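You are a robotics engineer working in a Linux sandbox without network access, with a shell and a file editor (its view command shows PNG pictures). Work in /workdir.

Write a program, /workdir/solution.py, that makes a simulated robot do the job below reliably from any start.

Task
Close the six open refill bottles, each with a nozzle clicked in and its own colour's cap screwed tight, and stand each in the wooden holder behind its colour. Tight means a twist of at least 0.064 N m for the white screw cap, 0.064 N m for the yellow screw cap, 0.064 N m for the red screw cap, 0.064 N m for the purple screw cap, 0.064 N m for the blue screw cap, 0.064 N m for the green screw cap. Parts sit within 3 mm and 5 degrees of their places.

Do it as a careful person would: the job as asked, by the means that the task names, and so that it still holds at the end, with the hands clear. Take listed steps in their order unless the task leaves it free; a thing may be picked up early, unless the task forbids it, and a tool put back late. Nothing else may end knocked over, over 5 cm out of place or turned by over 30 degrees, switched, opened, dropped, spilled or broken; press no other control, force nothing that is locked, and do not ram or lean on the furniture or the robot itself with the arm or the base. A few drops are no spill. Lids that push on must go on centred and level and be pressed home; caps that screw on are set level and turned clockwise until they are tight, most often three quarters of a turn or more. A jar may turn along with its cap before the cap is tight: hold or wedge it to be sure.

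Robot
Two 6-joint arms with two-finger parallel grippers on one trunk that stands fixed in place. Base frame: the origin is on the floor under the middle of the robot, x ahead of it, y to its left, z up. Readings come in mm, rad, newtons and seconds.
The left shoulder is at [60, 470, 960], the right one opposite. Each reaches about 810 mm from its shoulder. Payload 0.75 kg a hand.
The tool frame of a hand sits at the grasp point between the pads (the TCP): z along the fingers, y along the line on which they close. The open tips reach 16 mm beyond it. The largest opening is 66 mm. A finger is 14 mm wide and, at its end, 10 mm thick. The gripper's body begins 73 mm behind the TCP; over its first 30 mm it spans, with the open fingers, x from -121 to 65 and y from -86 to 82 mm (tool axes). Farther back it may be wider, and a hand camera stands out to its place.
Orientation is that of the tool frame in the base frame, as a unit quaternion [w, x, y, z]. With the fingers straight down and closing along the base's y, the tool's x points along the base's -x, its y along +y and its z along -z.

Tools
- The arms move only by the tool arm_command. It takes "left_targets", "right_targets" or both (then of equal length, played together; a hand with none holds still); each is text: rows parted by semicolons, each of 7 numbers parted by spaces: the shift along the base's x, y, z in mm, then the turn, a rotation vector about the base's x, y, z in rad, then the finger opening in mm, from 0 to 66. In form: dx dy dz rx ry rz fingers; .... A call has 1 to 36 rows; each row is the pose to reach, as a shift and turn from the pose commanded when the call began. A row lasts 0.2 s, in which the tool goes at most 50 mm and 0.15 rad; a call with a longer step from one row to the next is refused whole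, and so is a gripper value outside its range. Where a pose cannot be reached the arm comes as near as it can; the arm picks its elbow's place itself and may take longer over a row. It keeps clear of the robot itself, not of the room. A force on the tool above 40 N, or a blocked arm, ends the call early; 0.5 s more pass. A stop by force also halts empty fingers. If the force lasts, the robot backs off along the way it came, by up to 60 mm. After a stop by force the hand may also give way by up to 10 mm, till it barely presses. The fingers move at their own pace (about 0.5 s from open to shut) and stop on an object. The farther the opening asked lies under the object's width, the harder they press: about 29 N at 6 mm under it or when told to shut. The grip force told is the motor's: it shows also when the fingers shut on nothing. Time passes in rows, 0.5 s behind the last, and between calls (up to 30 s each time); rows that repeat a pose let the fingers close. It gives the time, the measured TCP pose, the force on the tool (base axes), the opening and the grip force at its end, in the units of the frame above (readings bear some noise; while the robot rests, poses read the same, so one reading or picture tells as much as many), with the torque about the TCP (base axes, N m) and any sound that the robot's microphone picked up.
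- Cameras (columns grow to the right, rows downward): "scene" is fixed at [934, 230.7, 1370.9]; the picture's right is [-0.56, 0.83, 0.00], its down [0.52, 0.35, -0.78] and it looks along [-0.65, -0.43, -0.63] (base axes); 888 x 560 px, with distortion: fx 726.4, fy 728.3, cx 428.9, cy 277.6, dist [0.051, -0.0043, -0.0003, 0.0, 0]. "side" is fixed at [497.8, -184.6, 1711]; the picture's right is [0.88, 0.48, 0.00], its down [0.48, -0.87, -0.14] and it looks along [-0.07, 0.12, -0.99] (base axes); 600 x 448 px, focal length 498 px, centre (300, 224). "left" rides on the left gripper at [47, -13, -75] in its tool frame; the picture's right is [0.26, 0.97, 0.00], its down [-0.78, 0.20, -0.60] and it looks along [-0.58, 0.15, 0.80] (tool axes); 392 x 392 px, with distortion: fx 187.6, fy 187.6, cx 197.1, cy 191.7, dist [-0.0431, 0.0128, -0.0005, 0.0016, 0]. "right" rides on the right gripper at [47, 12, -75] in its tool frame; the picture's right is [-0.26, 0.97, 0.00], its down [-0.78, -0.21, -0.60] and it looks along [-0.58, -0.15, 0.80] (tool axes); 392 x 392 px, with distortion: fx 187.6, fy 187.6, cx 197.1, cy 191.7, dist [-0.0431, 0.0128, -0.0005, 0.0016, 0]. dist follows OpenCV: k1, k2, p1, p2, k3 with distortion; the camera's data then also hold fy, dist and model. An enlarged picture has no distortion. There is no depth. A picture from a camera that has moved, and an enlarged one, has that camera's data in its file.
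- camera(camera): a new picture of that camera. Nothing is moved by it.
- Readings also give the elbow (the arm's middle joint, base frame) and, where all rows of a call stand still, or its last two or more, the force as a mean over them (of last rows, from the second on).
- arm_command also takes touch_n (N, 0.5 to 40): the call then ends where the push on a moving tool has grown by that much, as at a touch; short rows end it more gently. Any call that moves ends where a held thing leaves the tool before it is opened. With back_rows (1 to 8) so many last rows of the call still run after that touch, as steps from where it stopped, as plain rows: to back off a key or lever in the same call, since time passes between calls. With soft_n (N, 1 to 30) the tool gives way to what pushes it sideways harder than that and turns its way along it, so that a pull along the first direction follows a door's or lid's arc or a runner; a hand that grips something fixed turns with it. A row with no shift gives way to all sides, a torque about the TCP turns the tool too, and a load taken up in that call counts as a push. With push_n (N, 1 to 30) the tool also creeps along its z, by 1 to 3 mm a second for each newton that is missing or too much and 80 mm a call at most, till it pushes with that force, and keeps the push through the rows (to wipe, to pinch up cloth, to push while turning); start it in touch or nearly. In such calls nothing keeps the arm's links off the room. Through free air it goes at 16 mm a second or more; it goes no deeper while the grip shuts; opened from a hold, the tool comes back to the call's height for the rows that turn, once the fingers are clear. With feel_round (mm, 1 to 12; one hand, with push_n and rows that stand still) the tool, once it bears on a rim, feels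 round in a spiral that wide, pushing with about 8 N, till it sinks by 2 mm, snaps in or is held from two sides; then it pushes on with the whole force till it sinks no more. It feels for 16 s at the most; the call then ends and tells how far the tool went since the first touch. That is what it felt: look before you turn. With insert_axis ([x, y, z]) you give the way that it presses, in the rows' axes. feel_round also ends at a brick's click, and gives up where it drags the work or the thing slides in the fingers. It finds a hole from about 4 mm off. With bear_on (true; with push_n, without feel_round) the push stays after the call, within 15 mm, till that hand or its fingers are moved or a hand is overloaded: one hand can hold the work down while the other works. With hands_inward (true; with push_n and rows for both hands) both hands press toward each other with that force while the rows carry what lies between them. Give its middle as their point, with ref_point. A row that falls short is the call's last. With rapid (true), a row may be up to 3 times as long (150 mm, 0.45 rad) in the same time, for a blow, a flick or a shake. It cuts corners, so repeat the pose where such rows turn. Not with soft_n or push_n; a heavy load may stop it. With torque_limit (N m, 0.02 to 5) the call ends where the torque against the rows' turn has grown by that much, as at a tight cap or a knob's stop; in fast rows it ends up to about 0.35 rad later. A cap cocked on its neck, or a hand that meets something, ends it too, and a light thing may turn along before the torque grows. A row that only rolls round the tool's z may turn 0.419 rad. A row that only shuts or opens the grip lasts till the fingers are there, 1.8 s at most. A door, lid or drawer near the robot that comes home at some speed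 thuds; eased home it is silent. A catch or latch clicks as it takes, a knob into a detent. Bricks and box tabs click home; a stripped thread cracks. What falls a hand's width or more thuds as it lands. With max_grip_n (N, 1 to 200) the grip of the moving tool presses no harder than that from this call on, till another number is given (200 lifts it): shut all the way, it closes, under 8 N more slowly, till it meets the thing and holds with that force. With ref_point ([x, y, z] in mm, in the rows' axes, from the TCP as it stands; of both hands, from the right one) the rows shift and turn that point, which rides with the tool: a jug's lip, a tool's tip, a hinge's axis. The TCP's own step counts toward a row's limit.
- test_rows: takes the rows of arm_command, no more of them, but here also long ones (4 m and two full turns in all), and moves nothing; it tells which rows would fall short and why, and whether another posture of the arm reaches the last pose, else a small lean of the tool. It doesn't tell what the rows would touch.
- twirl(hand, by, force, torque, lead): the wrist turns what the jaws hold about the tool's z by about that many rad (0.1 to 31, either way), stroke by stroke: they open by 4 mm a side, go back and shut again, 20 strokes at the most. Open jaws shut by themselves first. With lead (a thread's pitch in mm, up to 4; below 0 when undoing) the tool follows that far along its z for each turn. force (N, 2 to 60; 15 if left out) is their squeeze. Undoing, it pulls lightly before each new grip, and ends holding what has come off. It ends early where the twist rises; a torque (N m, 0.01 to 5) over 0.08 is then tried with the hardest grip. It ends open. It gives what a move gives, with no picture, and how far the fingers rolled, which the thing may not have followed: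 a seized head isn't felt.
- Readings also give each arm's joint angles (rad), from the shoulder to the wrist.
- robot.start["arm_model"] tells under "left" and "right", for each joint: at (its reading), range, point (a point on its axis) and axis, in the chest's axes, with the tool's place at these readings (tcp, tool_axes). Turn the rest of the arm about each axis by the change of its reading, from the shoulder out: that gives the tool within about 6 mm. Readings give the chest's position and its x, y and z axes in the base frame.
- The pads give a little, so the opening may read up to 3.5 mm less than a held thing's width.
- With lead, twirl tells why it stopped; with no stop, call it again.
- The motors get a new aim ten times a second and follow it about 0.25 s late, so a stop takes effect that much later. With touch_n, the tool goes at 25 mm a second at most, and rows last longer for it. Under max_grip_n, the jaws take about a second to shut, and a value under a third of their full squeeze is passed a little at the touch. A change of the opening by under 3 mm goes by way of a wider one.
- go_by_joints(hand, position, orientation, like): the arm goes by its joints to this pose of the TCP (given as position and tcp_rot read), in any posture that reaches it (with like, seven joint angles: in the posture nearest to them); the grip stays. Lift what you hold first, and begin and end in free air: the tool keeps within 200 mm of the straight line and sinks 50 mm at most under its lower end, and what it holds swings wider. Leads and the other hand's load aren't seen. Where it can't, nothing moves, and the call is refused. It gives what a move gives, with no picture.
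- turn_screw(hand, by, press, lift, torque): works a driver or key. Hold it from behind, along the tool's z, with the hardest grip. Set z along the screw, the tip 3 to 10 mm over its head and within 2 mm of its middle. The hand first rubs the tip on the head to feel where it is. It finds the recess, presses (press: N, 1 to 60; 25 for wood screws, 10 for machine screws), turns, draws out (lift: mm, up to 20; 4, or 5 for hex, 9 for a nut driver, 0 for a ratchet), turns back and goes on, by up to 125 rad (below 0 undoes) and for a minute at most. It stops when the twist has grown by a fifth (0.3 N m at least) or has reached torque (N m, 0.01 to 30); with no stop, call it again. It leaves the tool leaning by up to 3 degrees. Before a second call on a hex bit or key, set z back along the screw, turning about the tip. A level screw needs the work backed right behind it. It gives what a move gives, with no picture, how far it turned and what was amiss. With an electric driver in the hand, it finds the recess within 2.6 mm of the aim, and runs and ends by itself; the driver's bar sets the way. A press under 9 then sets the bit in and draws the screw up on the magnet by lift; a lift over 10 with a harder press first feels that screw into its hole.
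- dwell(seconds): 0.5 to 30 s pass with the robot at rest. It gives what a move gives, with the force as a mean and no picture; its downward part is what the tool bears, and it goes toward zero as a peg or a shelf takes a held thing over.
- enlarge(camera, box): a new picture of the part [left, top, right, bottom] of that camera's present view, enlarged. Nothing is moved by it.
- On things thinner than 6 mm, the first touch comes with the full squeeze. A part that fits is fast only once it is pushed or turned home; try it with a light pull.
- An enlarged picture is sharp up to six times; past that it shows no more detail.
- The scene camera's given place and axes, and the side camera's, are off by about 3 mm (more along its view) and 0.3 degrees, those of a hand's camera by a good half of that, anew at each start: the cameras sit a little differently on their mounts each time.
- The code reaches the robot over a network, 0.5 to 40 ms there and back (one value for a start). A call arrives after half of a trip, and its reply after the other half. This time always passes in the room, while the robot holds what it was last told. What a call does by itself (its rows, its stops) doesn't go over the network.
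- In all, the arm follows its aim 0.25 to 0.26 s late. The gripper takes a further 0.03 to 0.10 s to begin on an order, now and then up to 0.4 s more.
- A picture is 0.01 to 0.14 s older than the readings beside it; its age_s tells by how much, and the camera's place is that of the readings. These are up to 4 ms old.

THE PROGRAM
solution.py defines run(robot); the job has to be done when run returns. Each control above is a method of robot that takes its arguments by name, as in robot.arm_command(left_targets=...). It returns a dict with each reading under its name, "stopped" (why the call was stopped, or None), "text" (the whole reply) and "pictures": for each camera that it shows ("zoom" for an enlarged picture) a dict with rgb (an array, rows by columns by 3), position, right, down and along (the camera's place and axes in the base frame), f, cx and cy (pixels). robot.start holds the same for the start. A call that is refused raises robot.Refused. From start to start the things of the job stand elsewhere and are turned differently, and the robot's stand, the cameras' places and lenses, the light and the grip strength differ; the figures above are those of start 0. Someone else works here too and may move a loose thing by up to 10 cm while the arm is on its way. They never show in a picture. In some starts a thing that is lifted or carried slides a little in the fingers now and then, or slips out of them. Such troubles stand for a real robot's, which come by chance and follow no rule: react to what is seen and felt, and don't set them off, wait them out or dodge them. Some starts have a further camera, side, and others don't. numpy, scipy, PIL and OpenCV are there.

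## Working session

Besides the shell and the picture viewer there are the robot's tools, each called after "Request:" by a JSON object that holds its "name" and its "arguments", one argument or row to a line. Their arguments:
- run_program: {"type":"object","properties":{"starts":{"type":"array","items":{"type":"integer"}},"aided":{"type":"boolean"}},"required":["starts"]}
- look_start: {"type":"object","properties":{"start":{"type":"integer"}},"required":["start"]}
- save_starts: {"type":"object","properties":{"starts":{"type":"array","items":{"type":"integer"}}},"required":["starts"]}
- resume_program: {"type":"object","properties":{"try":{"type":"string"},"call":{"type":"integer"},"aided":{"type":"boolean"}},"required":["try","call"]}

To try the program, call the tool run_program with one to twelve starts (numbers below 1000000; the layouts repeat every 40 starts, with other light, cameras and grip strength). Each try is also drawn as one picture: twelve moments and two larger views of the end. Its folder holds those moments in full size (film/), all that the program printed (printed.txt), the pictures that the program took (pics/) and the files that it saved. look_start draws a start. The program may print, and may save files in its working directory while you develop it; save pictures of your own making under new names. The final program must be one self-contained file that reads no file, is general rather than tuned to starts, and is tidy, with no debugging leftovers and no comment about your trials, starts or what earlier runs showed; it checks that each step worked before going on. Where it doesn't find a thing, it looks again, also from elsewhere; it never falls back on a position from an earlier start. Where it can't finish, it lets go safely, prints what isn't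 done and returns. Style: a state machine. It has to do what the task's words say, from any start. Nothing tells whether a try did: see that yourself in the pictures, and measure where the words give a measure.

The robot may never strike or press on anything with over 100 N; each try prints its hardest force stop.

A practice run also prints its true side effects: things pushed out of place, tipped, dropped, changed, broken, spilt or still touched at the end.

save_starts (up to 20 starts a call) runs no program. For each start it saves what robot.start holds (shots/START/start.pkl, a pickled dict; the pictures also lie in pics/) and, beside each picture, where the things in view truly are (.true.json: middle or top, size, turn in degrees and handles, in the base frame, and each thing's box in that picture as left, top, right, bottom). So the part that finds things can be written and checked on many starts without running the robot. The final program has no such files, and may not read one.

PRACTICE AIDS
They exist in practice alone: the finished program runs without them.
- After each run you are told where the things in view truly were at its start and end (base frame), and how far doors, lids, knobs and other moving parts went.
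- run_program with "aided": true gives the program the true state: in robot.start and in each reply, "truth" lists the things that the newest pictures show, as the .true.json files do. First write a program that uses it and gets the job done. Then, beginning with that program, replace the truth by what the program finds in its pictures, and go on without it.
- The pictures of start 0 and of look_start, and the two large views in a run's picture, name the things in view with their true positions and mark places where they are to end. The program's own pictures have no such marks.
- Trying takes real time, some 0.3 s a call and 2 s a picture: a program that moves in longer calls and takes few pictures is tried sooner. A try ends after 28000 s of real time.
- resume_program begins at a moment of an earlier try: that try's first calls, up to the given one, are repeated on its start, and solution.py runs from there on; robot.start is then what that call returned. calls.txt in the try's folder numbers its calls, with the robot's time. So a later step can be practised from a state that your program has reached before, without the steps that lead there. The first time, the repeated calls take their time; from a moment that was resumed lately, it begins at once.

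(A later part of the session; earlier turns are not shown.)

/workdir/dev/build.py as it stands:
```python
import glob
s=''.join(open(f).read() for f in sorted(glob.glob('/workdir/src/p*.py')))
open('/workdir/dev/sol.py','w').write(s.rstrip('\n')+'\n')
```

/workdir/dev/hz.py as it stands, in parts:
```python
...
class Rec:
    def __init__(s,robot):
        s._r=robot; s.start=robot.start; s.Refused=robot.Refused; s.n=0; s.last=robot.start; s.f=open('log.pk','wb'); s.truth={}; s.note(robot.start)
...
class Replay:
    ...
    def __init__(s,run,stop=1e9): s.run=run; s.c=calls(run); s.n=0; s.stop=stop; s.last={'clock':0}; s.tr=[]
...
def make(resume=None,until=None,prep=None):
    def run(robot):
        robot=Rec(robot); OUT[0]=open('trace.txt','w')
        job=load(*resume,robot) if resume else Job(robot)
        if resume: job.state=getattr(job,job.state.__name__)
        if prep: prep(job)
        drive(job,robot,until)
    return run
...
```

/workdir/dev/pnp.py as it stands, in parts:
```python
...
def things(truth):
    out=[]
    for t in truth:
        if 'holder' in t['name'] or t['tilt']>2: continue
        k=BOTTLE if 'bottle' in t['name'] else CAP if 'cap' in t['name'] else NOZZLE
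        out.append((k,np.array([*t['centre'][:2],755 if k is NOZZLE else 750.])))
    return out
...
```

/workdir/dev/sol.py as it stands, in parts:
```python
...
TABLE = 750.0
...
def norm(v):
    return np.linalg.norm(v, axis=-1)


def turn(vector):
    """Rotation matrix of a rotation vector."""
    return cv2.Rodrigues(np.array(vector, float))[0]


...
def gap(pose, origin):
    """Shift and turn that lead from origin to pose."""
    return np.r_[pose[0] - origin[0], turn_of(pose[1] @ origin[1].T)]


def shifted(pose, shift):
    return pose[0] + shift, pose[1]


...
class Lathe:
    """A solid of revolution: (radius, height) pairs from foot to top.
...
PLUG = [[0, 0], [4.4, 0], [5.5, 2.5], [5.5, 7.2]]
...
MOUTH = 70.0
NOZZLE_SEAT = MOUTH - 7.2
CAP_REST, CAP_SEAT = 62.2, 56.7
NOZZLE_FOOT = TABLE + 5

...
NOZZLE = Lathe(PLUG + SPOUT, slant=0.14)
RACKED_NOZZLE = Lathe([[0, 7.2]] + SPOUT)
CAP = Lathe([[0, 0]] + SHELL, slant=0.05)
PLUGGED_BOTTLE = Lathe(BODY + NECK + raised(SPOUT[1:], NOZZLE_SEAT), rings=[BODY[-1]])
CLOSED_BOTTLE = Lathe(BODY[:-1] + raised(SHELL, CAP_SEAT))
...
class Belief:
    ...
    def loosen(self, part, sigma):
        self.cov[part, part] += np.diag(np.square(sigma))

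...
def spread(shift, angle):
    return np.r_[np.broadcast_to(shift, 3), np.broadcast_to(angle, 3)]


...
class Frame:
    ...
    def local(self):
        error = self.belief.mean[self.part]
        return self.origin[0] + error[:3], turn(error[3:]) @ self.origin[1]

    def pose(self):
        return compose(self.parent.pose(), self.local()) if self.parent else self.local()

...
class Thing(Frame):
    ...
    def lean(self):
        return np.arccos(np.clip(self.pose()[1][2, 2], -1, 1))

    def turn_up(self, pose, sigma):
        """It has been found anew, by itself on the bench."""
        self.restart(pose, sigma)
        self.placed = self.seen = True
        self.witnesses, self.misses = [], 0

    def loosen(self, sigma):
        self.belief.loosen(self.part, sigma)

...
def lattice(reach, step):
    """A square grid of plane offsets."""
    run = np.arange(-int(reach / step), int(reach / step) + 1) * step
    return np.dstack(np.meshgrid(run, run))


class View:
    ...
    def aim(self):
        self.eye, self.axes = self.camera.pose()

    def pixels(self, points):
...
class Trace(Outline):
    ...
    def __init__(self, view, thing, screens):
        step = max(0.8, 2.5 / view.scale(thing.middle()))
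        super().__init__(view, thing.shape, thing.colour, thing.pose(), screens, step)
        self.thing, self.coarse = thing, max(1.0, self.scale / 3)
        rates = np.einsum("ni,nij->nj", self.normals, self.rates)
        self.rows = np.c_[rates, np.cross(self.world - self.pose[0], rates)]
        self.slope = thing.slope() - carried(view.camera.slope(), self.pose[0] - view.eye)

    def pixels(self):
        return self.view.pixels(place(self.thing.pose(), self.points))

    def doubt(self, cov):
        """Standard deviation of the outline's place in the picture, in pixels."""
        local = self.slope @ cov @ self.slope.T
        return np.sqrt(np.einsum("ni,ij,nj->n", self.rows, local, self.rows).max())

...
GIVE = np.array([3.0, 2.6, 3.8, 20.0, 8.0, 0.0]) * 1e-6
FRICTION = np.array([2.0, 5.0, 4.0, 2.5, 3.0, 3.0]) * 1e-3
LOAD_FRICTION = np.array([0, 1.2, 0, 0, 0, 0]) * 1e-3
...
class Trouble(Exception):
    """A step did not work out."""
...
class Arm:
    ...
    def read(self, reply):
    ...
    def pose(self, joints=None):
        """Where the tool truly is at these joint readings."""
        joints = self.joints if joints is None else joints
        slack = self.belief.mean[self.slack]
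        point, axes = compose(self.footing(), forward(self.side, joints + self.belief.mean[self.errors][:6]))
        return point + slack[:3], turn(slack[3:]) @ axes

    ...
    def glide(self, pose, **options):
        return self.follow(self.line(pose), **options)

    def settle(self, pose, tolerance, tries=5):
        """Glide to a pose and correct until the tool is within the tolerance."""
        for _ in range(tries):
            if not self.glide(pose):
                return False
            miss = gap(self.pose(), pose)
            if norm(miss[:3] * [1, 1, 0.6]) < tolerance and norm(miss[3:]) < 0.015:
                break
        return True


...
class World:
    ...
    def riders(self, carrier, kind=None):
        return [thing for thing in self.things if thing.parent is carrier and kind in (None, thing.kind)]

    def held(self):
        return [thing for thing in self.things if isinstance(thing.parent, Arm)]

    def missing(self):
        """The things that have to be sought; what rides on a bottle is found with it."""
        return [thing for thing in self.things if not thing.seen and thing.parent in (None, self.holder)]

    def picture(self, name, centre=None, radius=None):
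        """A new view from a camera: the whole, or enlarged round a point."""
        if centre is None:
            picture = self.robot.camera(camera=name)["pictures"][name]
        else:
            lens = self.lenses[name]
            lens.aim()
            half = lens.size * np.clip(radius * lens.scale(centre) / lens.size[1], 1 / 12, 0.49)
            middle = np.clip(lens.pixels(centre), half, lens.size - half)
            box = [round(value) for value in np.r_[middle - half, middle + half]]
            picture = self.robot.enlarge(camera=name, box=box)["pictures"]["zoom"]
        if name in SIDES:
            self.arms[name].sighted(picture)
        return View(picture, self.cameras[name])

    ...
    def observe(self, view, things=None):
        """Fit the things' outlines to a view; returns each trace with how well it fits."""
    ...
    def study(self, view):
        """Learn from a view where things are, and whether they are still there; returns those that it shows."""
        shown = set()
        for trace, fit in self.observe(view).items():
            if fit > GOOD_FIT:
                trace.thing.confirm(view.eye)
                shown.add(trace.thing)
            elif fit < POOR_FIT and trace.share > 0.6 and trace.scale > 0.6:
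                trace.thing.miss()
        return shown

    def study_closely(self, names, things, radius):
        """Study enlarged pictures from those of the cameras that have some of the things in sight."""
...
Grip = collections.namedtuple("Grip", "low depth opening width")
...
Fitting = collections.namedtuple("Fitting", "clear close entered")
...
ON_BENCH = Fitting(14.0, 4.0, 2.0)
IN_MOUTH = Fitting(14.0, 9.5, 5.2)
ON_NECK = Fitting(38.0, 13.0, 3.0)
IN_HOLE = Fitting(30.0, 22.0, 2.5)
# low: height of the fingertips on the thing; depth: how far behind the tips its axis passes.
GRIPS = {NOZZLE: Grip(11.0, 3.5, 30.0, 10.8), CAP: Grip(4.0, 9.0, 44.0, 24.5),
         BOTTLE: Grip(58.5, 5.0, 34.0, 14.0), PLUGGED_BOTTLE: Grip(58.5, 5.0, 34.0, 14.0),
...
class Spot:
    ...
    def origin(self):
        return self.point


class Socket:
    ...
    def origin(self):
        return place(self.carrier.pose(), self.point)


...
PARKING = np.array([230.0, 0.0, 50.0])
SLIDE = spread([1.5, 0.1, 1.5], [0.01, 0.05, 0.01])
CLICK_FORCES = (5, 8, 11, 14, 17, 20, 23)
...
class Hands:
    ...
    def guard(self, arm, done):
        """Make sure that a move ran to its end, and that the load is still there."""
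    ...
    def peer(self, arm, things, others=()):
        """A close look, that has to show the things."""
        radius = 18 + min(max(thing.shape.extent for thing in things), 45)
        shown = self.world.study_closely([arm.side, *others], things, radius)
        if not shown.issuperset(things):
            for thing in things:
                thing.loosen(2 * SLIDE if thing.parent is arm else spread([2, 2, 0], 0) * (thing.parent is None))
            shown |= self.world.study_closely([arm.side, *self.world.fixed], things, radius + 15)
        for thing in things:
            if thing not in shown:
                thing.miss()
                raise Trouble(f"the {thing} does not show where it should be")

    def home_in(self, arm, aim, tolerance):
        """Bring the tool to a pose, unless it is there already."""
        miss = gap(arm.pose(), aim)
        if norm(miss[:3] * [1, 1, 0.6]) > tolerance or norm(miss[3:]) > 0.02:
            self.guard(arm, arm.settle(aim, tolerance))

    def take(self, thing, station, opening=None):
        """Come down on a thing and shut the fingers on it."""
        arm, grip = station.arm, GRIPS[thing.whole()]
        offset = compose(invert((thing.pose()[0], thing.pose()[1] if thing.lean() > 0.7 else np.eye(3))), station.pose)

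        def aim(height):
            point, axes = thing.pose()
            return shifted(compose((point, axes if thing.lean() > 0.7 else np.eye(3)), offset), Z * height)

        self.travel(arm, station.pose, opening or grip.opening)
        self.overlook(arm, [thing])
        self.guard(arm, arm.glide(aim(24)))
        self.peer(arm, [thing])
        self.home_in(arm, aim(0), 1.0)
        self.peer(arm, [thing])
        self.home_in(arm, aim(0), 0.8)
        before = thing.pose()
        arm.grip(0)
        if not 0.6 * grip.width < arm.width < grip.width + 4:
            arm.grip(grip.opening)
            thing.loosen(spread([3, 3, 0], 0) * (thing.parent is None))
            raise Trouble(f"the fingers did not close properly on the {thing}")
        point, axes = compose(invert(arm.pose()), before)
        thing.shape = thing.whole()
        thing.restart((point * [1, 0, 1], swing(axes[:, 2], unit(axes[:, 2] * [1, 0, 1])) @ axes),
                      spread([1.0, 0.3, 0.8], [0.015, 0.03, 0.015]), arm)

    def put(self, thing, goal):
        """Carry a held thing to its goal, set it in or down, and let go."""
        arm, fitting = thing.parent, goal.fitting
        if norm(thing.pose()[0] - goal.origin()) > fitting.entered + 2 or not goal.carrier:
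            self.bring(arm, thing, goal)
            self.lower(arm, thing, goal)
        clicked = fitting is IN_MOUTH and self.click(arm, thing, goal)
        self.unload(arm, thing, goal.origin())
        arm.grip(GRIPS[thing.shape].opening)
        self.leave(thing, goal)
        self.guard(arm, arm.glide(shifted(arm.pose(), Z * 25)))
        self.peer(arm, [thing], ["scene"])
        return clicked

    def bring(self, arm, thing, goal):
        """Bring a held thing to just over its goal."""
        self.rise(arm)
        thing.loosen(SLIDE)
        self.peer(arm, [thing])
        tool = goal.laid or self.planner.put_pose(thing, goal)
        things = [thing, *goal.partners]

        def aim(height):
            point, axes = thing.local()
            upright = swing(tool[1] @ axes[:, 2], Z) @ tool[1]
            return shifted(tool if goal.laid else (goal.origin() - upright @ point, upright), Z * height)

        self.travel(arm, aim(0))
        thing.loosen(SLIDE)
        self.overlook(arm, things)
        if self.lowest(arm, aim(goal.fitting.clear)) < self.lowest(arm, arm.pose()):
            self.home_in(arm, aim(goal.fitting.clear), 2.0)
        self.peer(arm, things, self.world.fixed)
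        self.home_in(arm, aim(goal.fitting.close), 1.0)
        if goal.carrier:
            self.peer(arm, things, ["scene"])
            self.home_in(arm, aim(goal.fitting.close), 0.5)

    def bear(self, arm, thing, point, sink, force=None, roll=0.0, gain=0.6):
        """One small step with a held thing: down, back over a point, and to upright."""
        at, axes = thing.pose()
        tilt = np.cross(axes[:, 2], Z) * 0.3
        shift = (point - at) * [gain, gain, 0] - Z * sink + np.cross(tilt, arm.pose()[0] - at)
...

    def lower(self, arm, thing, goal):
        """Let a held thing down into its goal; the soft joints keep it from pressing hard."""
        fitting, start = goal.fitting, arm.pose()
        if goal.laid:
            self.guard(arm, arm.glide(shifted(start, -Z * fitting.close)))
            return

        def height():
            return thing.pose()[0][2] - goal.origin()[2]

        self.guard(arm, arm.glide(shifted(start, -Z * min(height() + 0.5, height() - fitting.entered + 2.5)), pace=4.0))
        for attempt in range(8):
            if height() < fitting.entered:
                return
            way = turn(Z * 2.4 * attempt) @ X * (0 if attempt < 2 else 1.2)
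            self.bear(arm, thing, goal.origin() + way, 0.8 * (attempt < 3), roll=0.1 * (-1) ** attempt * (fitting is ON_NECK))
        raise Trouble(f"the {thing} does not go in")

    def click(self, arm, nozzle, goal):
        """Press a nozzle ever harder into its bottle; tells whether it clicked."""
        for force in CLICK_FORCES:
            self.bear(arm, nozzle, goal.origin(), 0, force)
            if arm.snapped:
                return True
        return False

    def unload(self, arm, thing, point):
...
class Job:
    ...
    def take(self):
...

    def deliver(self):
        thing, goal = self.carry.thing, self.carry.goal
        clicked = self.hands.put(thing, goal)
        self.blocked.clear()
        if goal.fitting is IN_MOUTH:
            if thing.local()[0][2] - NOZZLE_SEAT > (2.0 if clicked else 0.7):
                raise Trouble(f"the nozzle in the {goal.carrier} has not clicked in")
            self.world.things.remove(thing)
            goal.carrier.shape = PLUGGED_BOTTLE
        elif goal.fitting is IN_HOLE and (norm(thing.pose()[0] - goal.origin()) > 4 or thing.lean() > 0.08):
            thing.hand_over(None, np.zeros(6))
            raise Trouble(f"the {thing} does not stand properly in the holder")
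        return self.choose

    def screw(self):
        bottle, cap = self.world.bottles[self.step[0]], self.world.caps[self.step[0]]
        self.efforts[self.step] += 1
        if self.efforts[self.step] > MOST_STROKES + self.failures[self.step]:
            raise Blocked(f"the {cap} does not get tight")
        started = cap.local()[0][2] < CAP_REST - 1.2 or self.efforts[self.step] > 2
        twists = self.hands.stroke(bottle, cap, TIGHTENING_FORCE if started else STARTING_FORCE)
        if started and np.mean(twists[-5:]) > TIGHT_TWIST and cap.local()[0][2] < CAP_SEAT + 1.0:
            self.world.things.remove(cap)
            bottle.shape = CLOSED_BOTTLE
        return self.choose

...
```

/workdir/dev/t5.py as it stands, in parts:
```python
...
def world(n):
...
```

```bash
cd /workdir && cat > dev/ed.py <<'EOF'
import glob
def sub(old,new,count=1):
    hits=[f for f in sorted(glob.glob('/workdir/src/p*.py')) if old in open(f).read()]
    assert len(hits)==1,(hits,old)
    s=open(hits[0]).read(); assert count==0 or s.count(old)==count,(s.count(old),old); open(hits[0],'w').write(s.replace(old,new))
def between(a,b,new):
    hits=[f for f in sorted(glob.glob('/workdir/src/p*.py')) if a in open(f).read()]
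    assert len(hits)==1,(hits,a)
    s=open(hits[0]).read(); i=s.index(a); j=s.index(b,i+1) if b else len(s); open(hits[0],'w').write(s[:i]+new+s[j:])
def build(): exec(open('/workdir/dev/build.py').read())
EOF
cd dev && python3 - <<'EOF'
from ed import *
between('PLUG = ','SHELL = ','''PLUG = [[0, 0], [4.4, 0], [5.5, 2.5], [5.5, 7.9]]
SPOUT = [[7.3, 7.9], [7.3, 9.4], [6.0, 9.5], [6.0, 18.2], [2.45, 22.5], [1.3, 30.8], [0, 30.8]]
''')
sub('NOZZLE_SEAT = MOUTH - 7.2','NOZZLE_SEAT = MOUTH - PLUG[-1][1]')
sub('NOZZLE_FOOT = TABLE + 5','NOZZLE_FOOT = TABLE + 5.4')
sub('Lathe([[0, 7.2]] + SPOUT)','Lathe([[0, PLUG[-1][1]]] + SPOUT)')
sub('Grip(11.0, 3.5','Grip(11.8, 3.5')
sub('IN_MOUTH = Fitting(14.0, 9.5, 5.2)','IN_MOUTH = Fitting(15.0, 10.5, 6.4)')
sub('SLIDE = spread([1.5, 0.1, 1.5], [0.01, 0.05, 0.01])','CREEP = spread([0.3, 0.05, 0.3], [0.002, 0.005, 0.002])\nSLIDE = spread([3, 0.2, 3], [0.01, 0.1, 0.01])')
sub('2 * SLIDE if','SLIDE if')
sub('thing.loosen(SLIDE)\n','thing.loosen(CREEP)\n',2)
sub('spread([1.0, 0.3, 0.8], [0.015, 0.03, 0.015]), arm)','spread([0.7, 0.3, 0.6], 0.012), arm)')
between('    def settle(self, pose',None,'''    def near(self, pose, tolerance):
        miss = gap(self.pose(), pose)
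        return norm(miss[:3] * [1, 1, 0.55]) < tolerance and norm(miss[3:]) < 0.02

    def settle(self, pose, tolerance):
        """Glide to a pose and correct until the tool is within the tolerance, or nearly so."""
        for attempt in range(8):
            if self.near(pose, tolerance * (1 + 0.08 * attempt)):
                break
            if not self.glide(pose):
                return False
        return True


''')
between('    def home_in(','    def take(','''    def home_in(self, arm, pose, tolerance):
        self.guard(arm, arm.settle(pose, tolerance))

''')
sub('FRICTION = np.array([2.0, 5.0, 4.0, 2.5, 3.0, 3.0])','FRICTION = np.array([2.0, 5.0, 4.0, 1.5, 2.0, 2.0])')
sub('''        self.home_in(arm, aim(0), 1.0)
        self.peer(arm, [thing])
        self.home_in(arm, aim(0), 0.8)''','''        self.home_in(arm, aim(0), 2.0)
        self.peer(arm, [thing])
        self.home_in(arm, aim(0), 0.9)''')
sub('''        self.home_in(arm, aim(goal.fitting.close), 1.0)''','''        self.home_in(arm, aim(goal.fitting.close), 1.4)''')
sub('aim(goal.fitting.close), 0.5)','aim(goal.fitting.close), 0.9)')
between('        self.guard(arm, arm.glide(shifted(start, -Z * min(','    def click(','''        self.guard(arm, arm.glide(shifted(start, -Z * min(height() + 0.5, height() - fitting.entered + 1.5)), pace=4.0))
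        for attempt in range(12):
            if height() < fitting.entered:
                return
            wobble = turn(Z * 2.4 * attempt) @ X * 0.12 * attempt
            roll = 0.1 * (-1) ** attempt * (fitting is ON_NECK)
            self.bear(arm, thing, goal.origin() + wobble, np.clip(0.5 * (4.5 - arm.force[2]), -1, 1.5), roll=roll)
        raise Trouble(f"the {thing} does not go in")

''')
build()
EOF
cd .. && cat > solution.py <<'EOF'
import sys; sys.path.insert(0,'/workdir/dev')
from hz import *
run=make(until=lambda job: job.failures.total()>0)
EOF
```

```text
(no output)
```

Request:
{"name": "run_program", "arguments": {
  "starts": [0],
  "aided": true
}}

```text
start 0: the program ran to its end; ended at 220 s after 207 calls; force stops 0; side effects: rb green nozzle is still touched; picture: runs/023_start0/film.png
truly, at the start (base frame, mm): wooden bottle holder middle [582.0, -60.0, 762.0], turned -92.0 degrees; white refill bottle middle [497.0, -163.0, 785.0], turned -93.0 degrees; yellow refill bottle middle [502.0, 71.0, 785.0], turned -84.0 degrees; red refill bottle middle [476.0, -318.0, 785.0], turned 101.0 degrees; purple refill bottle middle [496.0, -60.0, 785.0], turned -61.0 degrees; blue refill bottle middle [498.0, -242.0, 785.0], turned -79.0 degrees; green refill bottle middle [513.0, -115.0, 785.0], turned -66.0 degrees; dropper nozzle middle [553.0, -274.0, 770.0], turned -90.0 degrees; white screw cap middle [409.0, -42.0, 770.0], turned -102.0 degrees; dropper nozzle middle [553.0, -308.0, 770.0], turned -90.0 degrees; yellow screw cap middle [451.0, -249.0, 770.0], turned -81.0 degrees; dropper nozzle middle [553.0, -342.0, 770.0], turned -90.0 degrees; red screw cap middle [497.0, 5.0, 770.0], turned -166.0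 degrees; dropper nozzle middle [587.0, -274.0, 770.0], turned -90.0 degrees; purple screw cap middle [401.0, -325.0, 770.0], turned -96.0 degrees; dropper nozzle middle [587.0, -308.0, 770.0], turned -90.0 degrees
truly, at the end (base frame, mm): wooden bottle holder middle [582.0, -60.0, 762.0], turned -92.0 degrees; white refill bottle middle [497.0, -165.0, 785.0], turned -93.0 degrees; yellow refill bottle middle [503.0, 71.0, 785.0], turned -84.0 degrees; red refill bottle middle [477.0, -320.0, 785.0], turned 101.0 degrees; purple refill bottle middle [497.0, -59.0, 785.0], turned -61.0 degrees; blue refill bottle middle [498.0, -242.0, 785.0], turned -79.0 degrees; green refill bottle middle [513.0, -115.0, 785.0], turned -66.0 degrees; dropper nozzle middle [497.0, -165.0, 828.0], turned -103.0 degrees; white screw cap middle [409.0, -42.0, 770.0], turned -102.0 degrees; dropper nozzle middle [503.0, 71.0, 827.0], turned -162.0 degrees; yellow screw cap middle [451.0, -249.0, 770.0], turned -81.0 degrees; dropper nozzle middle [478.0, -319.0, 828.0], turned -103.0 degrees; red screw cap middle [497.0, 5.0, 770.0], turned -166.0 degrees; dropper nozzle middle [585.0, -275.0, 770.0], turned -91.0 degrees; purple screw cap middle [401.0, -325.0, 770.0], turned -96.0 degrees; dropper nozzle middle [497.0, -60.0, 827.0], turned -89.0 degrees
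207 Trouble: the nozzle is no longer where it was.
```

```bash
cd /workdir; sed -n '/plan_nozzle/,$p' runs/023_start0/trace.txt | grep -v -e 'pic ' -e settle | cut -c1-170 | tail -70
```

```text
   bear 99 F None off [0.95 0.31 6.61] lean 0.7 f [ 1.3 -0.7  5.2] mz 0.01 w 10.7 q5 2.46
   bear 100 F None off [-0.54 -0.28  6.4 ] lean 0.3 f [-2.3 -0.9  4.4] mz -0.01 w 10.7 q5 2.46
   lowered [-0.63 -0.2   6.4 ] f [-2.3 -0.9  4.4]
   bear 101 F 5 off [-0.63 -0.2   6.4 ] lean 0.3 f [-1.7 -1.5  5.8] mz 0.0 w 10.7 q5 2.46
   bear 102 F 8 off [-0.88 -0.01  5.64] lean 0.1 f [-2.4 -0.4  7.4] mz -0.03 w 10.6 q5 2.46
   bear 103 F 11 off [-0.77  0.1   4.78] lean 0.2 f [-1.7 -0.1  8.3] mz -0.01 w 10.5 q5 2.46
   ! 104 None ['heard: snap']
   bear 104 F 14 off [-1.77  0.03  1.28] lean 0.6 f [-1.5 -1.   7.4] mz -0.01 w 10.5 q5 2.46
   bear 105 F 0 off [-1.68  0.03  0.85] lean 0.6 f [ 0.1 -0.1  4. ] mz -0.01 w 10.5 q5 2.46
   grip 106 30.0 w 30.4 0.1
   peer N:[0.3 -1.3 2.5]t2/3 local [ 0.15  0.29 60.23] [0.22 2.85]
== 109 plan_nozzle ('white', 'nozzle') t=133 real=209 cpu=32
== 109 take ('white', 'nozzle') t=133 real=210 cpu=33
  take nozzle right at [ 553. -273.  755.] tilt 0 q [0.36 0.87 1.12 0.   1.22 2.26] cost 3.4
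   peer N:[0.1 -1.0 -0.4]t0/0
   peer N:[0.1 -0.9 -0.4]t0/0
   grip 120 0 w 10.5 28.7
== 120 deliver ('white', 'nozzle') t=142 real=221 cpu=34
  put nozzle to white bottle [ 497. -162.  812.]
   peer N:[-0.7 -0.7 1.1]t0/0 local [ 4.25 -0.14 27.01] [-0.33 -0.57]
   peer N:[-0.2 -1.8 -1.0]t1/0 wB:[0.4 -0.9 -0.0]t0/0 local [ 4.41 -0.08 26.72] [-0.14 -0.63]
   peer N:[0.1 -1.1 -0.3]t1/0 wB:[0.4 -0.9 -0.0]t0/0 local [ 4.42 -0.09 26.78] [-0.2  -0.56]
   bear 137 F None off [0.43 0.23 7.11] lean 0.4 f [-1.  -0.8  3.9] mz 0.01 w 10.4 q5 2.69
   bear 138 F None off [0.43 0.15 6.92] lean 0.4 f [-0.8 -0.3  4.5] mz -0.02 w 10.4 q5 2.69
   bear 139 F None off [0.27 0.15 6.5 ] lean 0.3 f [-1.  -0.8  4. ] mz -0.02 w 10.4 q5 2.69
   bear 140 F None off [-0.11 -0.88  6.3 ] lean 0.2 f [-2.8 -2.   4.1] mz -0.02 w 10.4 q5 2.69
   lowered [ 0.11 -0.6   6.3 ] f [-2.8 -2.   4.1]
   bear 141 F 5 off [ 0.2 -0.7  6.3] lean 0.2 f [-0.9 -0.4  5.8] mz -0.03 w 10.4 q5 2.69
   bear 142 F 8 off [-0.27 -0.75  5.22] lean 0.1 f [-3.4 -2.6  6.2] mz -0.01 w 10.4 q5 2.69
   bear 143 F 11 off [-0.25 -0.89  3.77] lean 0.3 f [-3.5 -2.7  9. ] mz 0.03 w 10.4 q5 2.69
   ! 144 None ['heard: snap']
   bear 144 F 14 off [-0.62 -1.19  1.2 ] lean 0.5 f [1.3 0.5 7.7] mz 0.0 w 10.4 q5 2.69
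   bear 145 F 0 off [-0.68 -1.07 -0.01] lean 0.6 f [-1.2 -1.1  3.9] mz -0.01 w 10.4 q5 2.69
   grip 146 30.0 w 30.6 0.1
   peer N:[0.2 -0.5 0.7]t1/1 local [-0.02 -0.03 61.98] [ 0.22 -1.13]
== 149 plan_nozzle ('purple', 'nozzle') t=162 real=259 cpu=38
== 149 take ('purple', 'nozzle') t=162 real=260 cpu=39
  take nozzle right at [ 587. -307.  755.] tilt 16 q [ 0.23  0.81  1.28  0.21  0.91 -0.72] cost 3.8
   peer N:[-0.1 -1.0 -0.4]t0/0
   peer N:[-0.1 -1.0 -0.4]t0/0
   grip 161 0 w 10.4 29.3
== 161 deliver ('purple', 'nozzle') t=178 real=277 cpu=41
  put nozzle to purple bottle [496. -58. 812.]
   peer N:[0.2 -1.4 0.1]t0/0 local [ 7.66 -0.39 27.45] [-15.83   0.07]
   peer N:[0.1 -0.6 0.6]t0/0 pB:[0.3 -1.5 0.0]t0/0 local [ 7.53 -0.49 27.88] [-15.87   0.05]
   peer N:[0.8 -1.2 0.3]t0/0 pB:[0.3 -1.5 0.0]t0/0 local [ 7.47 -0.51 27.92] [-15.83   0.07]
   bear 177 F None off [1.67 0.22 6.81] lean 0.2 f [ 0.  -0.4  1.9] mz 0.02 w 10.4 q5 -0.11
   bear 178 F None off [1.68 0.35 5.79] lean 0.3 f [1.8 1.4 3.1] mz 0.01 w 10.4 q5 -0.11
   lowered [1.59 0.43 5.79] f [1.8 1.4 3.1]
   bear 179 F 5 off [ 1.06 -0.25  4.08] lean 0.2 f [0.4 1.5 6.9] mz 0.0 w 10.4 q5 -0.11
   bear 180 F 8 off [ 1.   -0.22  4.06] lean 0.3 f [3.5 3.2 6.1] mz 0.0 w 10.4 q5 -0.11
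   bear 181 F 11 off [ 0.8  -0.27  3.96] lean 0.2 f [2.6 1.9 9. ] mz 0.0 w 10.3 q5 -0.10
   bear 182 F 14 off [-1.   -1.31  2.2 ] lean 0.3 f [ 0.5 -0.1  7.2] mz -0.02 w 10.3 q5 -0.11
   ! 183 None ['heard: snap']
   bear 183 F 17 off [-1.51 -2.34 -0.35] lean 0.6 f [ 2.2  0.9 13.4] mz 0.0 w 10.4 q5 -0.11
   bear 184 F 0 off [-1.25 -1.8  -0.47] lean 0.8 f [-1.8 -1.9  6.1] mz -0.03 w 10.4 q5 -0.10
   bear 185 F 0 off [-1.3  -0.62 -0.7 ] lean 0.6 f [-2.9 -2.5  1. ] mz -0.02 w 10.3 q5 -0.11
   grip 186 30.0 w 30.3 0.1
   peer N:[0.8 -1.7 -0.6]t1/1 local [ 0.07  0.05 62.26] [-0.26 -1.13]
== 189 plan_nozzle ('blue', 'nozzle') t=201 real=322 cpu=46
== 189 take ('blue', 'nozzle') t=201 real=322 cpu=47
  take nozzle right at [ 587. -341.  755.] tilt 0 q [0.23 0.92 1.04 0.   1.26 2.54] cost 3.5
   peer 
   peer 
   grip 199 0 w 10.5 29.4
== 199 deliver ('blue', 'nozzle') t=216 real=338 cpu=48
  put nozzle to blue bottle [ 497. -241.  812.]
   peer  local [ 4.84 -0.21 25.18] [-0.62 -0.49]
PRINT Trouble: the nozzle is no longer where it was.
END 207 real=351 cpu=50
```

```bash
cd /workdir && grep -e 'pic 10[789]' -e 'pic 19[0-9]' -e 'pic 20[0-9]' runs/023_start0/trace.txt | cut -c1-170; cd dev; python3 hz.py 023 108 109 201 203 204 207
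```

```text
    pic 108 right f593 rB85 pC68~ N52
    pic 109 scene f4393 rB89 bB83~ yC76~ pC68 N38
    pic 192 right f188 rB79~ bB74 yC82 N41 N63
    pic 193 scene f2184 H79~ rB78 bB80 yC79 pC78 N38 N30
    pic 195 right f698 N85
    pic 198 right f567 N92
    pic 201 right f529 N0~
    pic 202 right f366 rB77~ N0~ N55~
    pic 203 scene f4372 N93~
    pic 205 right f188 bB85 wB68 yC79 gC78 bC82 pC45~ N13 N74~
    pic 206 scene f2113 rB74 gB84 bB82 pB69 wB80 yC81 gC73 bC85 pC72~ N24 N98~
    pic 207 right f185 bB87 wB69 yC82 gC73 bC81 pC45~ N15 N84~
```

View /workdir/view/a.jpg

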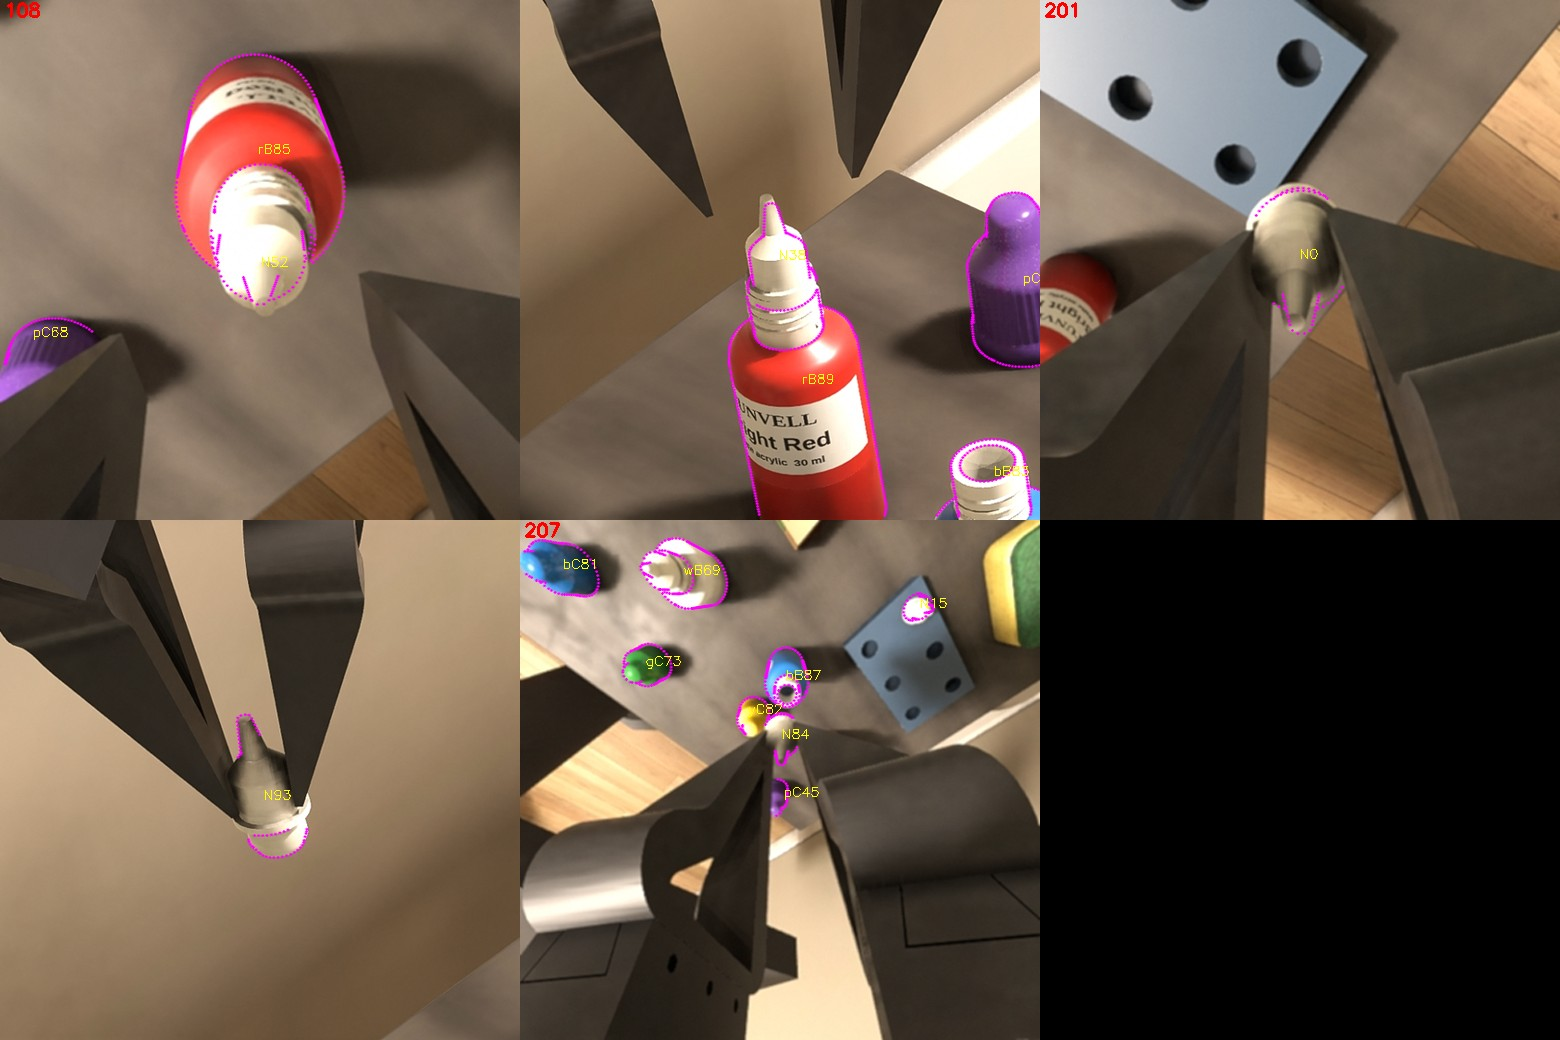

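```bash
cd /workdir/dev && python3 - <<'EOF'
from ed import *
sub('''        shown = set()
        for trace, fit in self.observe(view).items():
''','''        mean, cov, shown = self.belief.mean.copy(), self.belief.cov, set()
        fits = self.observe(view)
        strays = [trace.thing for trace, fit in fits.items() if fit < 0.6 and trace.strayed()]
        if strays:
            self.belief.mean, self.belief.cov = mean, cov
            for thing in strays:
                thing.loosen(thing.play())
            fits = self.observe(view)
        for trace, fit in fits.items():
''')
sub('''    def doubt(self, cov):''','''    def strayed(self):
        """Does the outline suit the picture much better a few millimetres off?"""
        shifts = lattice(7 * self.scale, self.coarse).reshape(-1, 1, 2)
        scores = self.scores(shifts + self.pixels() - self.spots)
        here = scores[norm(shifts[:, 0]) < 1.5 * self.coarse].max()
        return self.share > 0.3 and len(self.points) > 20 and scores.max() > max(0.3, here + 0.1)

    def doubt(self, cov):''')
sub('''        super().__init__(view, thing.shape, thing.colour, thing.pose(), screens, step)''','''        super().__init__(view, thing.shape, None if thing.held() else thing.colour, thing.pose(), screens, step)''')
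sub('''    def turn_up(self''','''    def held(self):
        return isinstance(self.parent, Arm)

    def play(self):
        """How far it may have been nudged, or have slid in the fingers."""
        if self.held():
            return spread([2.5, 0.2, 2.5], [0.01, 0.07, 0.01])
        if self.parent:
            return spread([1.5, 1.5, 0.5] if self.kind == "bottle" else [0.3, 0.3, 1.5], [0.02, 0.02, 0])
        return spread([3, 3, 0], [0, 0, 0.015 if self.kind == "holder" else 0.15 * (self.lean() > 0.7)])

    def turn_up(self''')
sub('if isinstance(thing.parent, Arm)]','if thing.held()]')
sub('''SLIDE = spread([3, 0.2, 3], [0.01, 0.1, 0.01])
''','')
sub('''thing.loosen(SLIDE if thing.parent is arm else spread([2, 2, 0], 0) * (thing.parent is None))''','thing.loosen(thing.play() * (thing not in shown))')
sub('thing.loosen(spread([3, 3, 0], 0) * (thing.parent is None))','thing.loosen(thing.play())')
sub('spread([0.7, 0.3, 0.6], 0.012), arm)','''spread([0.9, 0.3, 0.9], 0.012), arm)
        for other in self.world.riders(None, "nozzle") * (thing.kind == "nozzle"):
            other.loosen(0.4 * other.play())''')
sub('''        self.peer(arm, [thing])
        tool = goal.laid''','''        self.world.study_closely([arm.side], [thing], 45)
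        tool = goal.laid''')
sub('''        self.guard(arm, arm.glide(shifted(arm.pose(), Z * 25)))
        self.peer(arm, [thing], ["scene"])
        return clicked
''','''        if clicked:
            self.world.plug(goal.carrier)
        self.guard(arm, arm.glide(shifted(arm.pose(), Z * 25)))
        self.peer(arm, [goal.carrier if clicked else thing], ["scene"])
''')
sub('''            if arm.snapped:
                return True
        return False''','''            if arm.snapped:
                self.bear(arm, nozzle, goal.origin(), 0, 9)
                return nozzle.pose()[0][2] - goal.origin()[2] < 2.5
        return False''')
sub('''    def picture(self, name,''','''    def plug(self, bottle):
        """The nozzle in a bottle is now one with it."""
        self.things.remove(self.riders(bottle)[0])
        bottle.shape = PLUGGED_BOTTLE

    def close(self, bottle):
        """The cap on a bottle is now one with it."""
        self.things.remove(self.caps[bottle.colour])
        bottle.shape = CLOSED_BOTTLE

    def picture(self, name,''')
between('        clicked = self.hands.put(','        elif goal.fitting is IN_HOLE','''        self.hands.put(thing, goal)
        self.blocked.clear()
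        if goal.fitting is IN_MOUTH and thing in self.world.things:
            if thing.local()[0][2] > NOZZLE_SEAT + 0.7:
                raise Trouble(f"the nozzle in the {goal.carrier} has not clicked in")
            self.world.plug(goal.carrier)
''')
sub('''            self.world.things.remove(cap)
            bottle.shape = CLOSED_BOTTLE
        return''','''            self.world.close(bottle)
        return''')
sub('for name in [arm.side, *others]' if 0 else 'study_closely([arm.side, *others], things, radius)','study_closely([*others, arm.side], things, radius)')
build()
EOF
cd .. && ls runs/023_start0/ck | tr '\n' ' '; cat > solution.py <<'EOF'
import sys; sys.path.insert(0,'/workdir/dev')
from hz import *
run=make(('023',189),until=lambda job: job.failures.total()>0)
EOF
```

```text
0000.gz 0003.gz 0028.gz 0040.gz 0071.gz 0084.gz 0109.gz 0120.gz 0149.gz 0161.gz 0189.gz 0199.gz 0207.gz 
```

Request:
{"name": "resume_program", "arguments": {
  "try": "023_start0",
  "call": 189,
  "aided": true
}}

```text
start 0: the program ran to its end; ended at 244 s after 46 calls; force stops 0; side effects: none; picture: runs/024_start0/film.png
truly, at the start (base frame, mm): wooden bottle holder middle [582.0, -60.0, 762.0], turned -92.0 degrees; white refill bottle middle [497.0, -163.0, 785.0], turned -93.0 degrees; yellow refill bottle middle [502.0, 71.0, 785.0], turned -84.0 degrees; red refill bottle middle [476.0, -318.0, 785.0], turned 101.0 degrees; purple refill bottle middle [496.0, -60.0, 785.0], turned -61.0 degrees; blue refill bottle middle [498.0, -242.0, 785.0], turned -79.0 degrees; green refill bottle middle [513.0, -115.0, 785.0], turned -66.0 degrees; dropper nozzle middle [553.0, -274.0, 770.0], turned -90.0 degrees; white screw cap middle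 [409.0, -42.0, 770.0], turned -102.0 degrees; dropper nozzle middle [553.0, -308.0, 770.0], turned -90.0 degrees; yellow screw cap middle [451.0, -249.0, 770.0], turned -81.0 degrees; dropper nozzle middle [553.0, -342.0, 770.0], turned -90.0 degrees; red screw cap middle [497.0, 5.0, 770.0], turned -166.0 degrees; dropper nozzle middle [587.0, -274.0, 770.0], turned -90.0 degrees; purple screw cap middle [401.0, -325.0, 770.0], turned -96.0 degrees; dropper nozzle middle [587.0, -308.0, 770.0], turned -90.0 degrees
truly, at the end (base frame, mm): wooden bottle holder middle [582.0, -60.0, 762.0], turned -92.0 degrees; white refill bottle middle [498.0, -164.0, 785.0], turned -94.0 degrees; yellow refill bottle middle [503.0, 70.0, 785.0], turned -84.0 degrees; red refill bottle middle [478.0, -320.0, 785.0], turned 101.0 degrees; purple refill bottle middle [498.0, -60.0, 785.0], turned -61.0 degrees; blue refill bottle middle [498.0, -242.0, 785.0], turned -79.0 degrees; green refill bottle middle [513.0, -115.0, 785.0], turned -66.0 degrees; dropper nozzle middle [498.0, -164.0, 828.0], turned -102.0 degrees; white screw cap middle [409.0, -42.0, 770.0], turned -102.0 degrees; dropper nozzle middle [503.0, 70.0, 827.0], turned -162.0 degrees; yellow screw cap middle [451.0, -249.0, 770.0], turned -81.0 degrees; dropper nozzle middle [479.0, -320.0, 828.0], turned -103.0 degrees; red screw cap middle [497.0, 5.0, 770.0], turned -166.0 degrees; dropper nozzle middle [586.0, -275.0, 770.0], turned -89.0 degrees; purple screw cap middle [401.0, -325.0, 770.0], turned -96.0 degrees; dropper nozzle middle [498.0, -60.0, 827.0], turned -89.0 degrees
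235 Trouble: the nozzle does not show where it should be.
```

```bash
cd /workdir; cat runs/024_start0/trace.txt | grep -v -e 'pic ' -e settle | cut -c1-170 | tail -80
```

```text
== 189 plan_nozzle ('blue', 'nozzle') t=202 real=0 cpu=1
== 189 take ('blue', 'nozzle') t=202 real=1 cpu=1
  take nozzle right at [ 587. -341.  755.] tilt 0 q [0.23 0.92 1.04 0.   1.26 2.54] cost 3.5
   peer 
   peer 
   grip 202 0 w 10.4 28.5
== 202 deliver ('blue', 'nozzle') t=217 real=17 cpu=3
  put nozzle to blue bottle [ 497. -241.  812.]
   peer  bB:[0.5 -0.8 0.1]t0/0 local [ 5.15 -0.03 33.4 ] [ 0.6  -0.42]
   peer  bB:[0.5 -0.8 0.1]t0/0 local [ 9.2   0.25 30.55] [-4.37 -0.45]
   bear 219 F None off [-0.9  -0.09  6.18] lean 0.1 f [-1.3 -1.   0.2] mz -0.02 w 10.3 q5 2.59
   lowered [-0.9  -0.09  6.18] f [-1.3 -1.   0.2]
   bear 220 F 5 off [-0.53 -0.17  5.72] lean 0.1 f [ 1.5 -0.7  8.1] mz 0.0 w 10.3 q5 2.59
   bear 221 F 8 off [-0.45 -0.08  5.83] lean 0.1 f [-0.7 -0.8  7.2] mz 0.0 w 10.3 q5 2.59
   bear 222 F 11 off [-0.61 -0.18  5.75] lean 0.1 f [-1.8 -1.4  7. ] mz -0.02 w 10.3 q5 2.59
   bear 223 F 14 off [0.26 0.23 5.98] lean 0.1 f [-2.5 -1.6 14. ] mz 0.0 w 10.4 q5 2.59
   bear 224 F 17 off [0.   0.07 5.65] lean 0.2 f [-2.4 -1.4 14. ] mz 0.01 w 10.4 q5 2.59
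   bear 225 F 20 off [0.04 0.23 4.07] lean 0.1 f [ 0.5  1.  16.1] mz -0.01 w 10.4 q5 2.59
   bear 226 F 23 off [-0.12  0.12  2.46] lean 0.2 f [ 0.3 -0.4 17.8] mz 0.0 w 10.4 q5 2.59
   bear 227 F 0 off [-0.47  0.11  1.6 ] lean 0.3 f [ 0.2 -0.1 10.6] mz -0.02 w 10.3 q5 2.59
   bear 228 F 0 off [-0.63  0.21  1.62] lean 0.4 f [0.1 0.8 4.6] mz 0.0 w 10.5 q5 2.59
   bear 229 F 0 off [-0.35 -0.38  1.65] lean 0.4 f [-1.2  0.   1.8] mz -0.01 w 10.5 q5 2.59
   grip 230 30.0 w 30.5 0.1
PRINT Trouble: the nozzle does not show where it should be.
END 235 real=64 cpu=12
```

```bash
cd /workdir; ls; ls src dev runs | head -100; wc -l src/*.py; cat solution.py
```

```text
dev
pics
runs
shots
solution.py
src
start0
view
dev:
__pycache__
arm2.py
base.py
build.py
cache
cal.py
cal2.py
cal3.py
col.py
dry.py
dv.py
ed.py
fine.py
fing.py
hunt.py
hz.py
id1.py
id2.py
inhand.py
kin.py
lag1.py
lay.py
layouts.pkl
meas.py
plate.py
plot.py
pnp.py
prof.py
prof2.py
sheet.py
side1.py
sol.py
t1.py
t2.py
t3.py
t4.py
t5.py
t6.py
t7.py
unproj.py
vis.py

runs:
003_start0
004_start0
005_start0
006_start0
007_start0
008_start0
008_start2
008_start27
009_start0
010_start0
011_start0
012_start0
013_start0
014_start0
015_start0
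016_start0
017_start0
018_start0
019_start0
019_start2
020_start0
021_start0
022_start0
023_start0
024_start0

src:
p1_geometry.py
p2_shapes.py
p3_belief.py
p3c_views.py
p4_arm.py
p5_sight.py
p6_find.py
p7_plan.py
p8_hands.py
p9_job.py
  180 src/p1_geometry.py
  142 src/p2_shapes.py
  135 src/p3_belief.py
  199 src/p3c_views.py
  175 src/p4_arm.py
  192 src/p5_sight.py
  173 src/p6_find.py
  294 src/p7_plan.py
  257 src/p8_hands.py
  244 src/p9_job.py
 1991 total
import sys; sys.path.insert(0,'/workdir/dev')
from hz import *
run=make(('023',189),until=lambda job: job.failures.total()>0)
```

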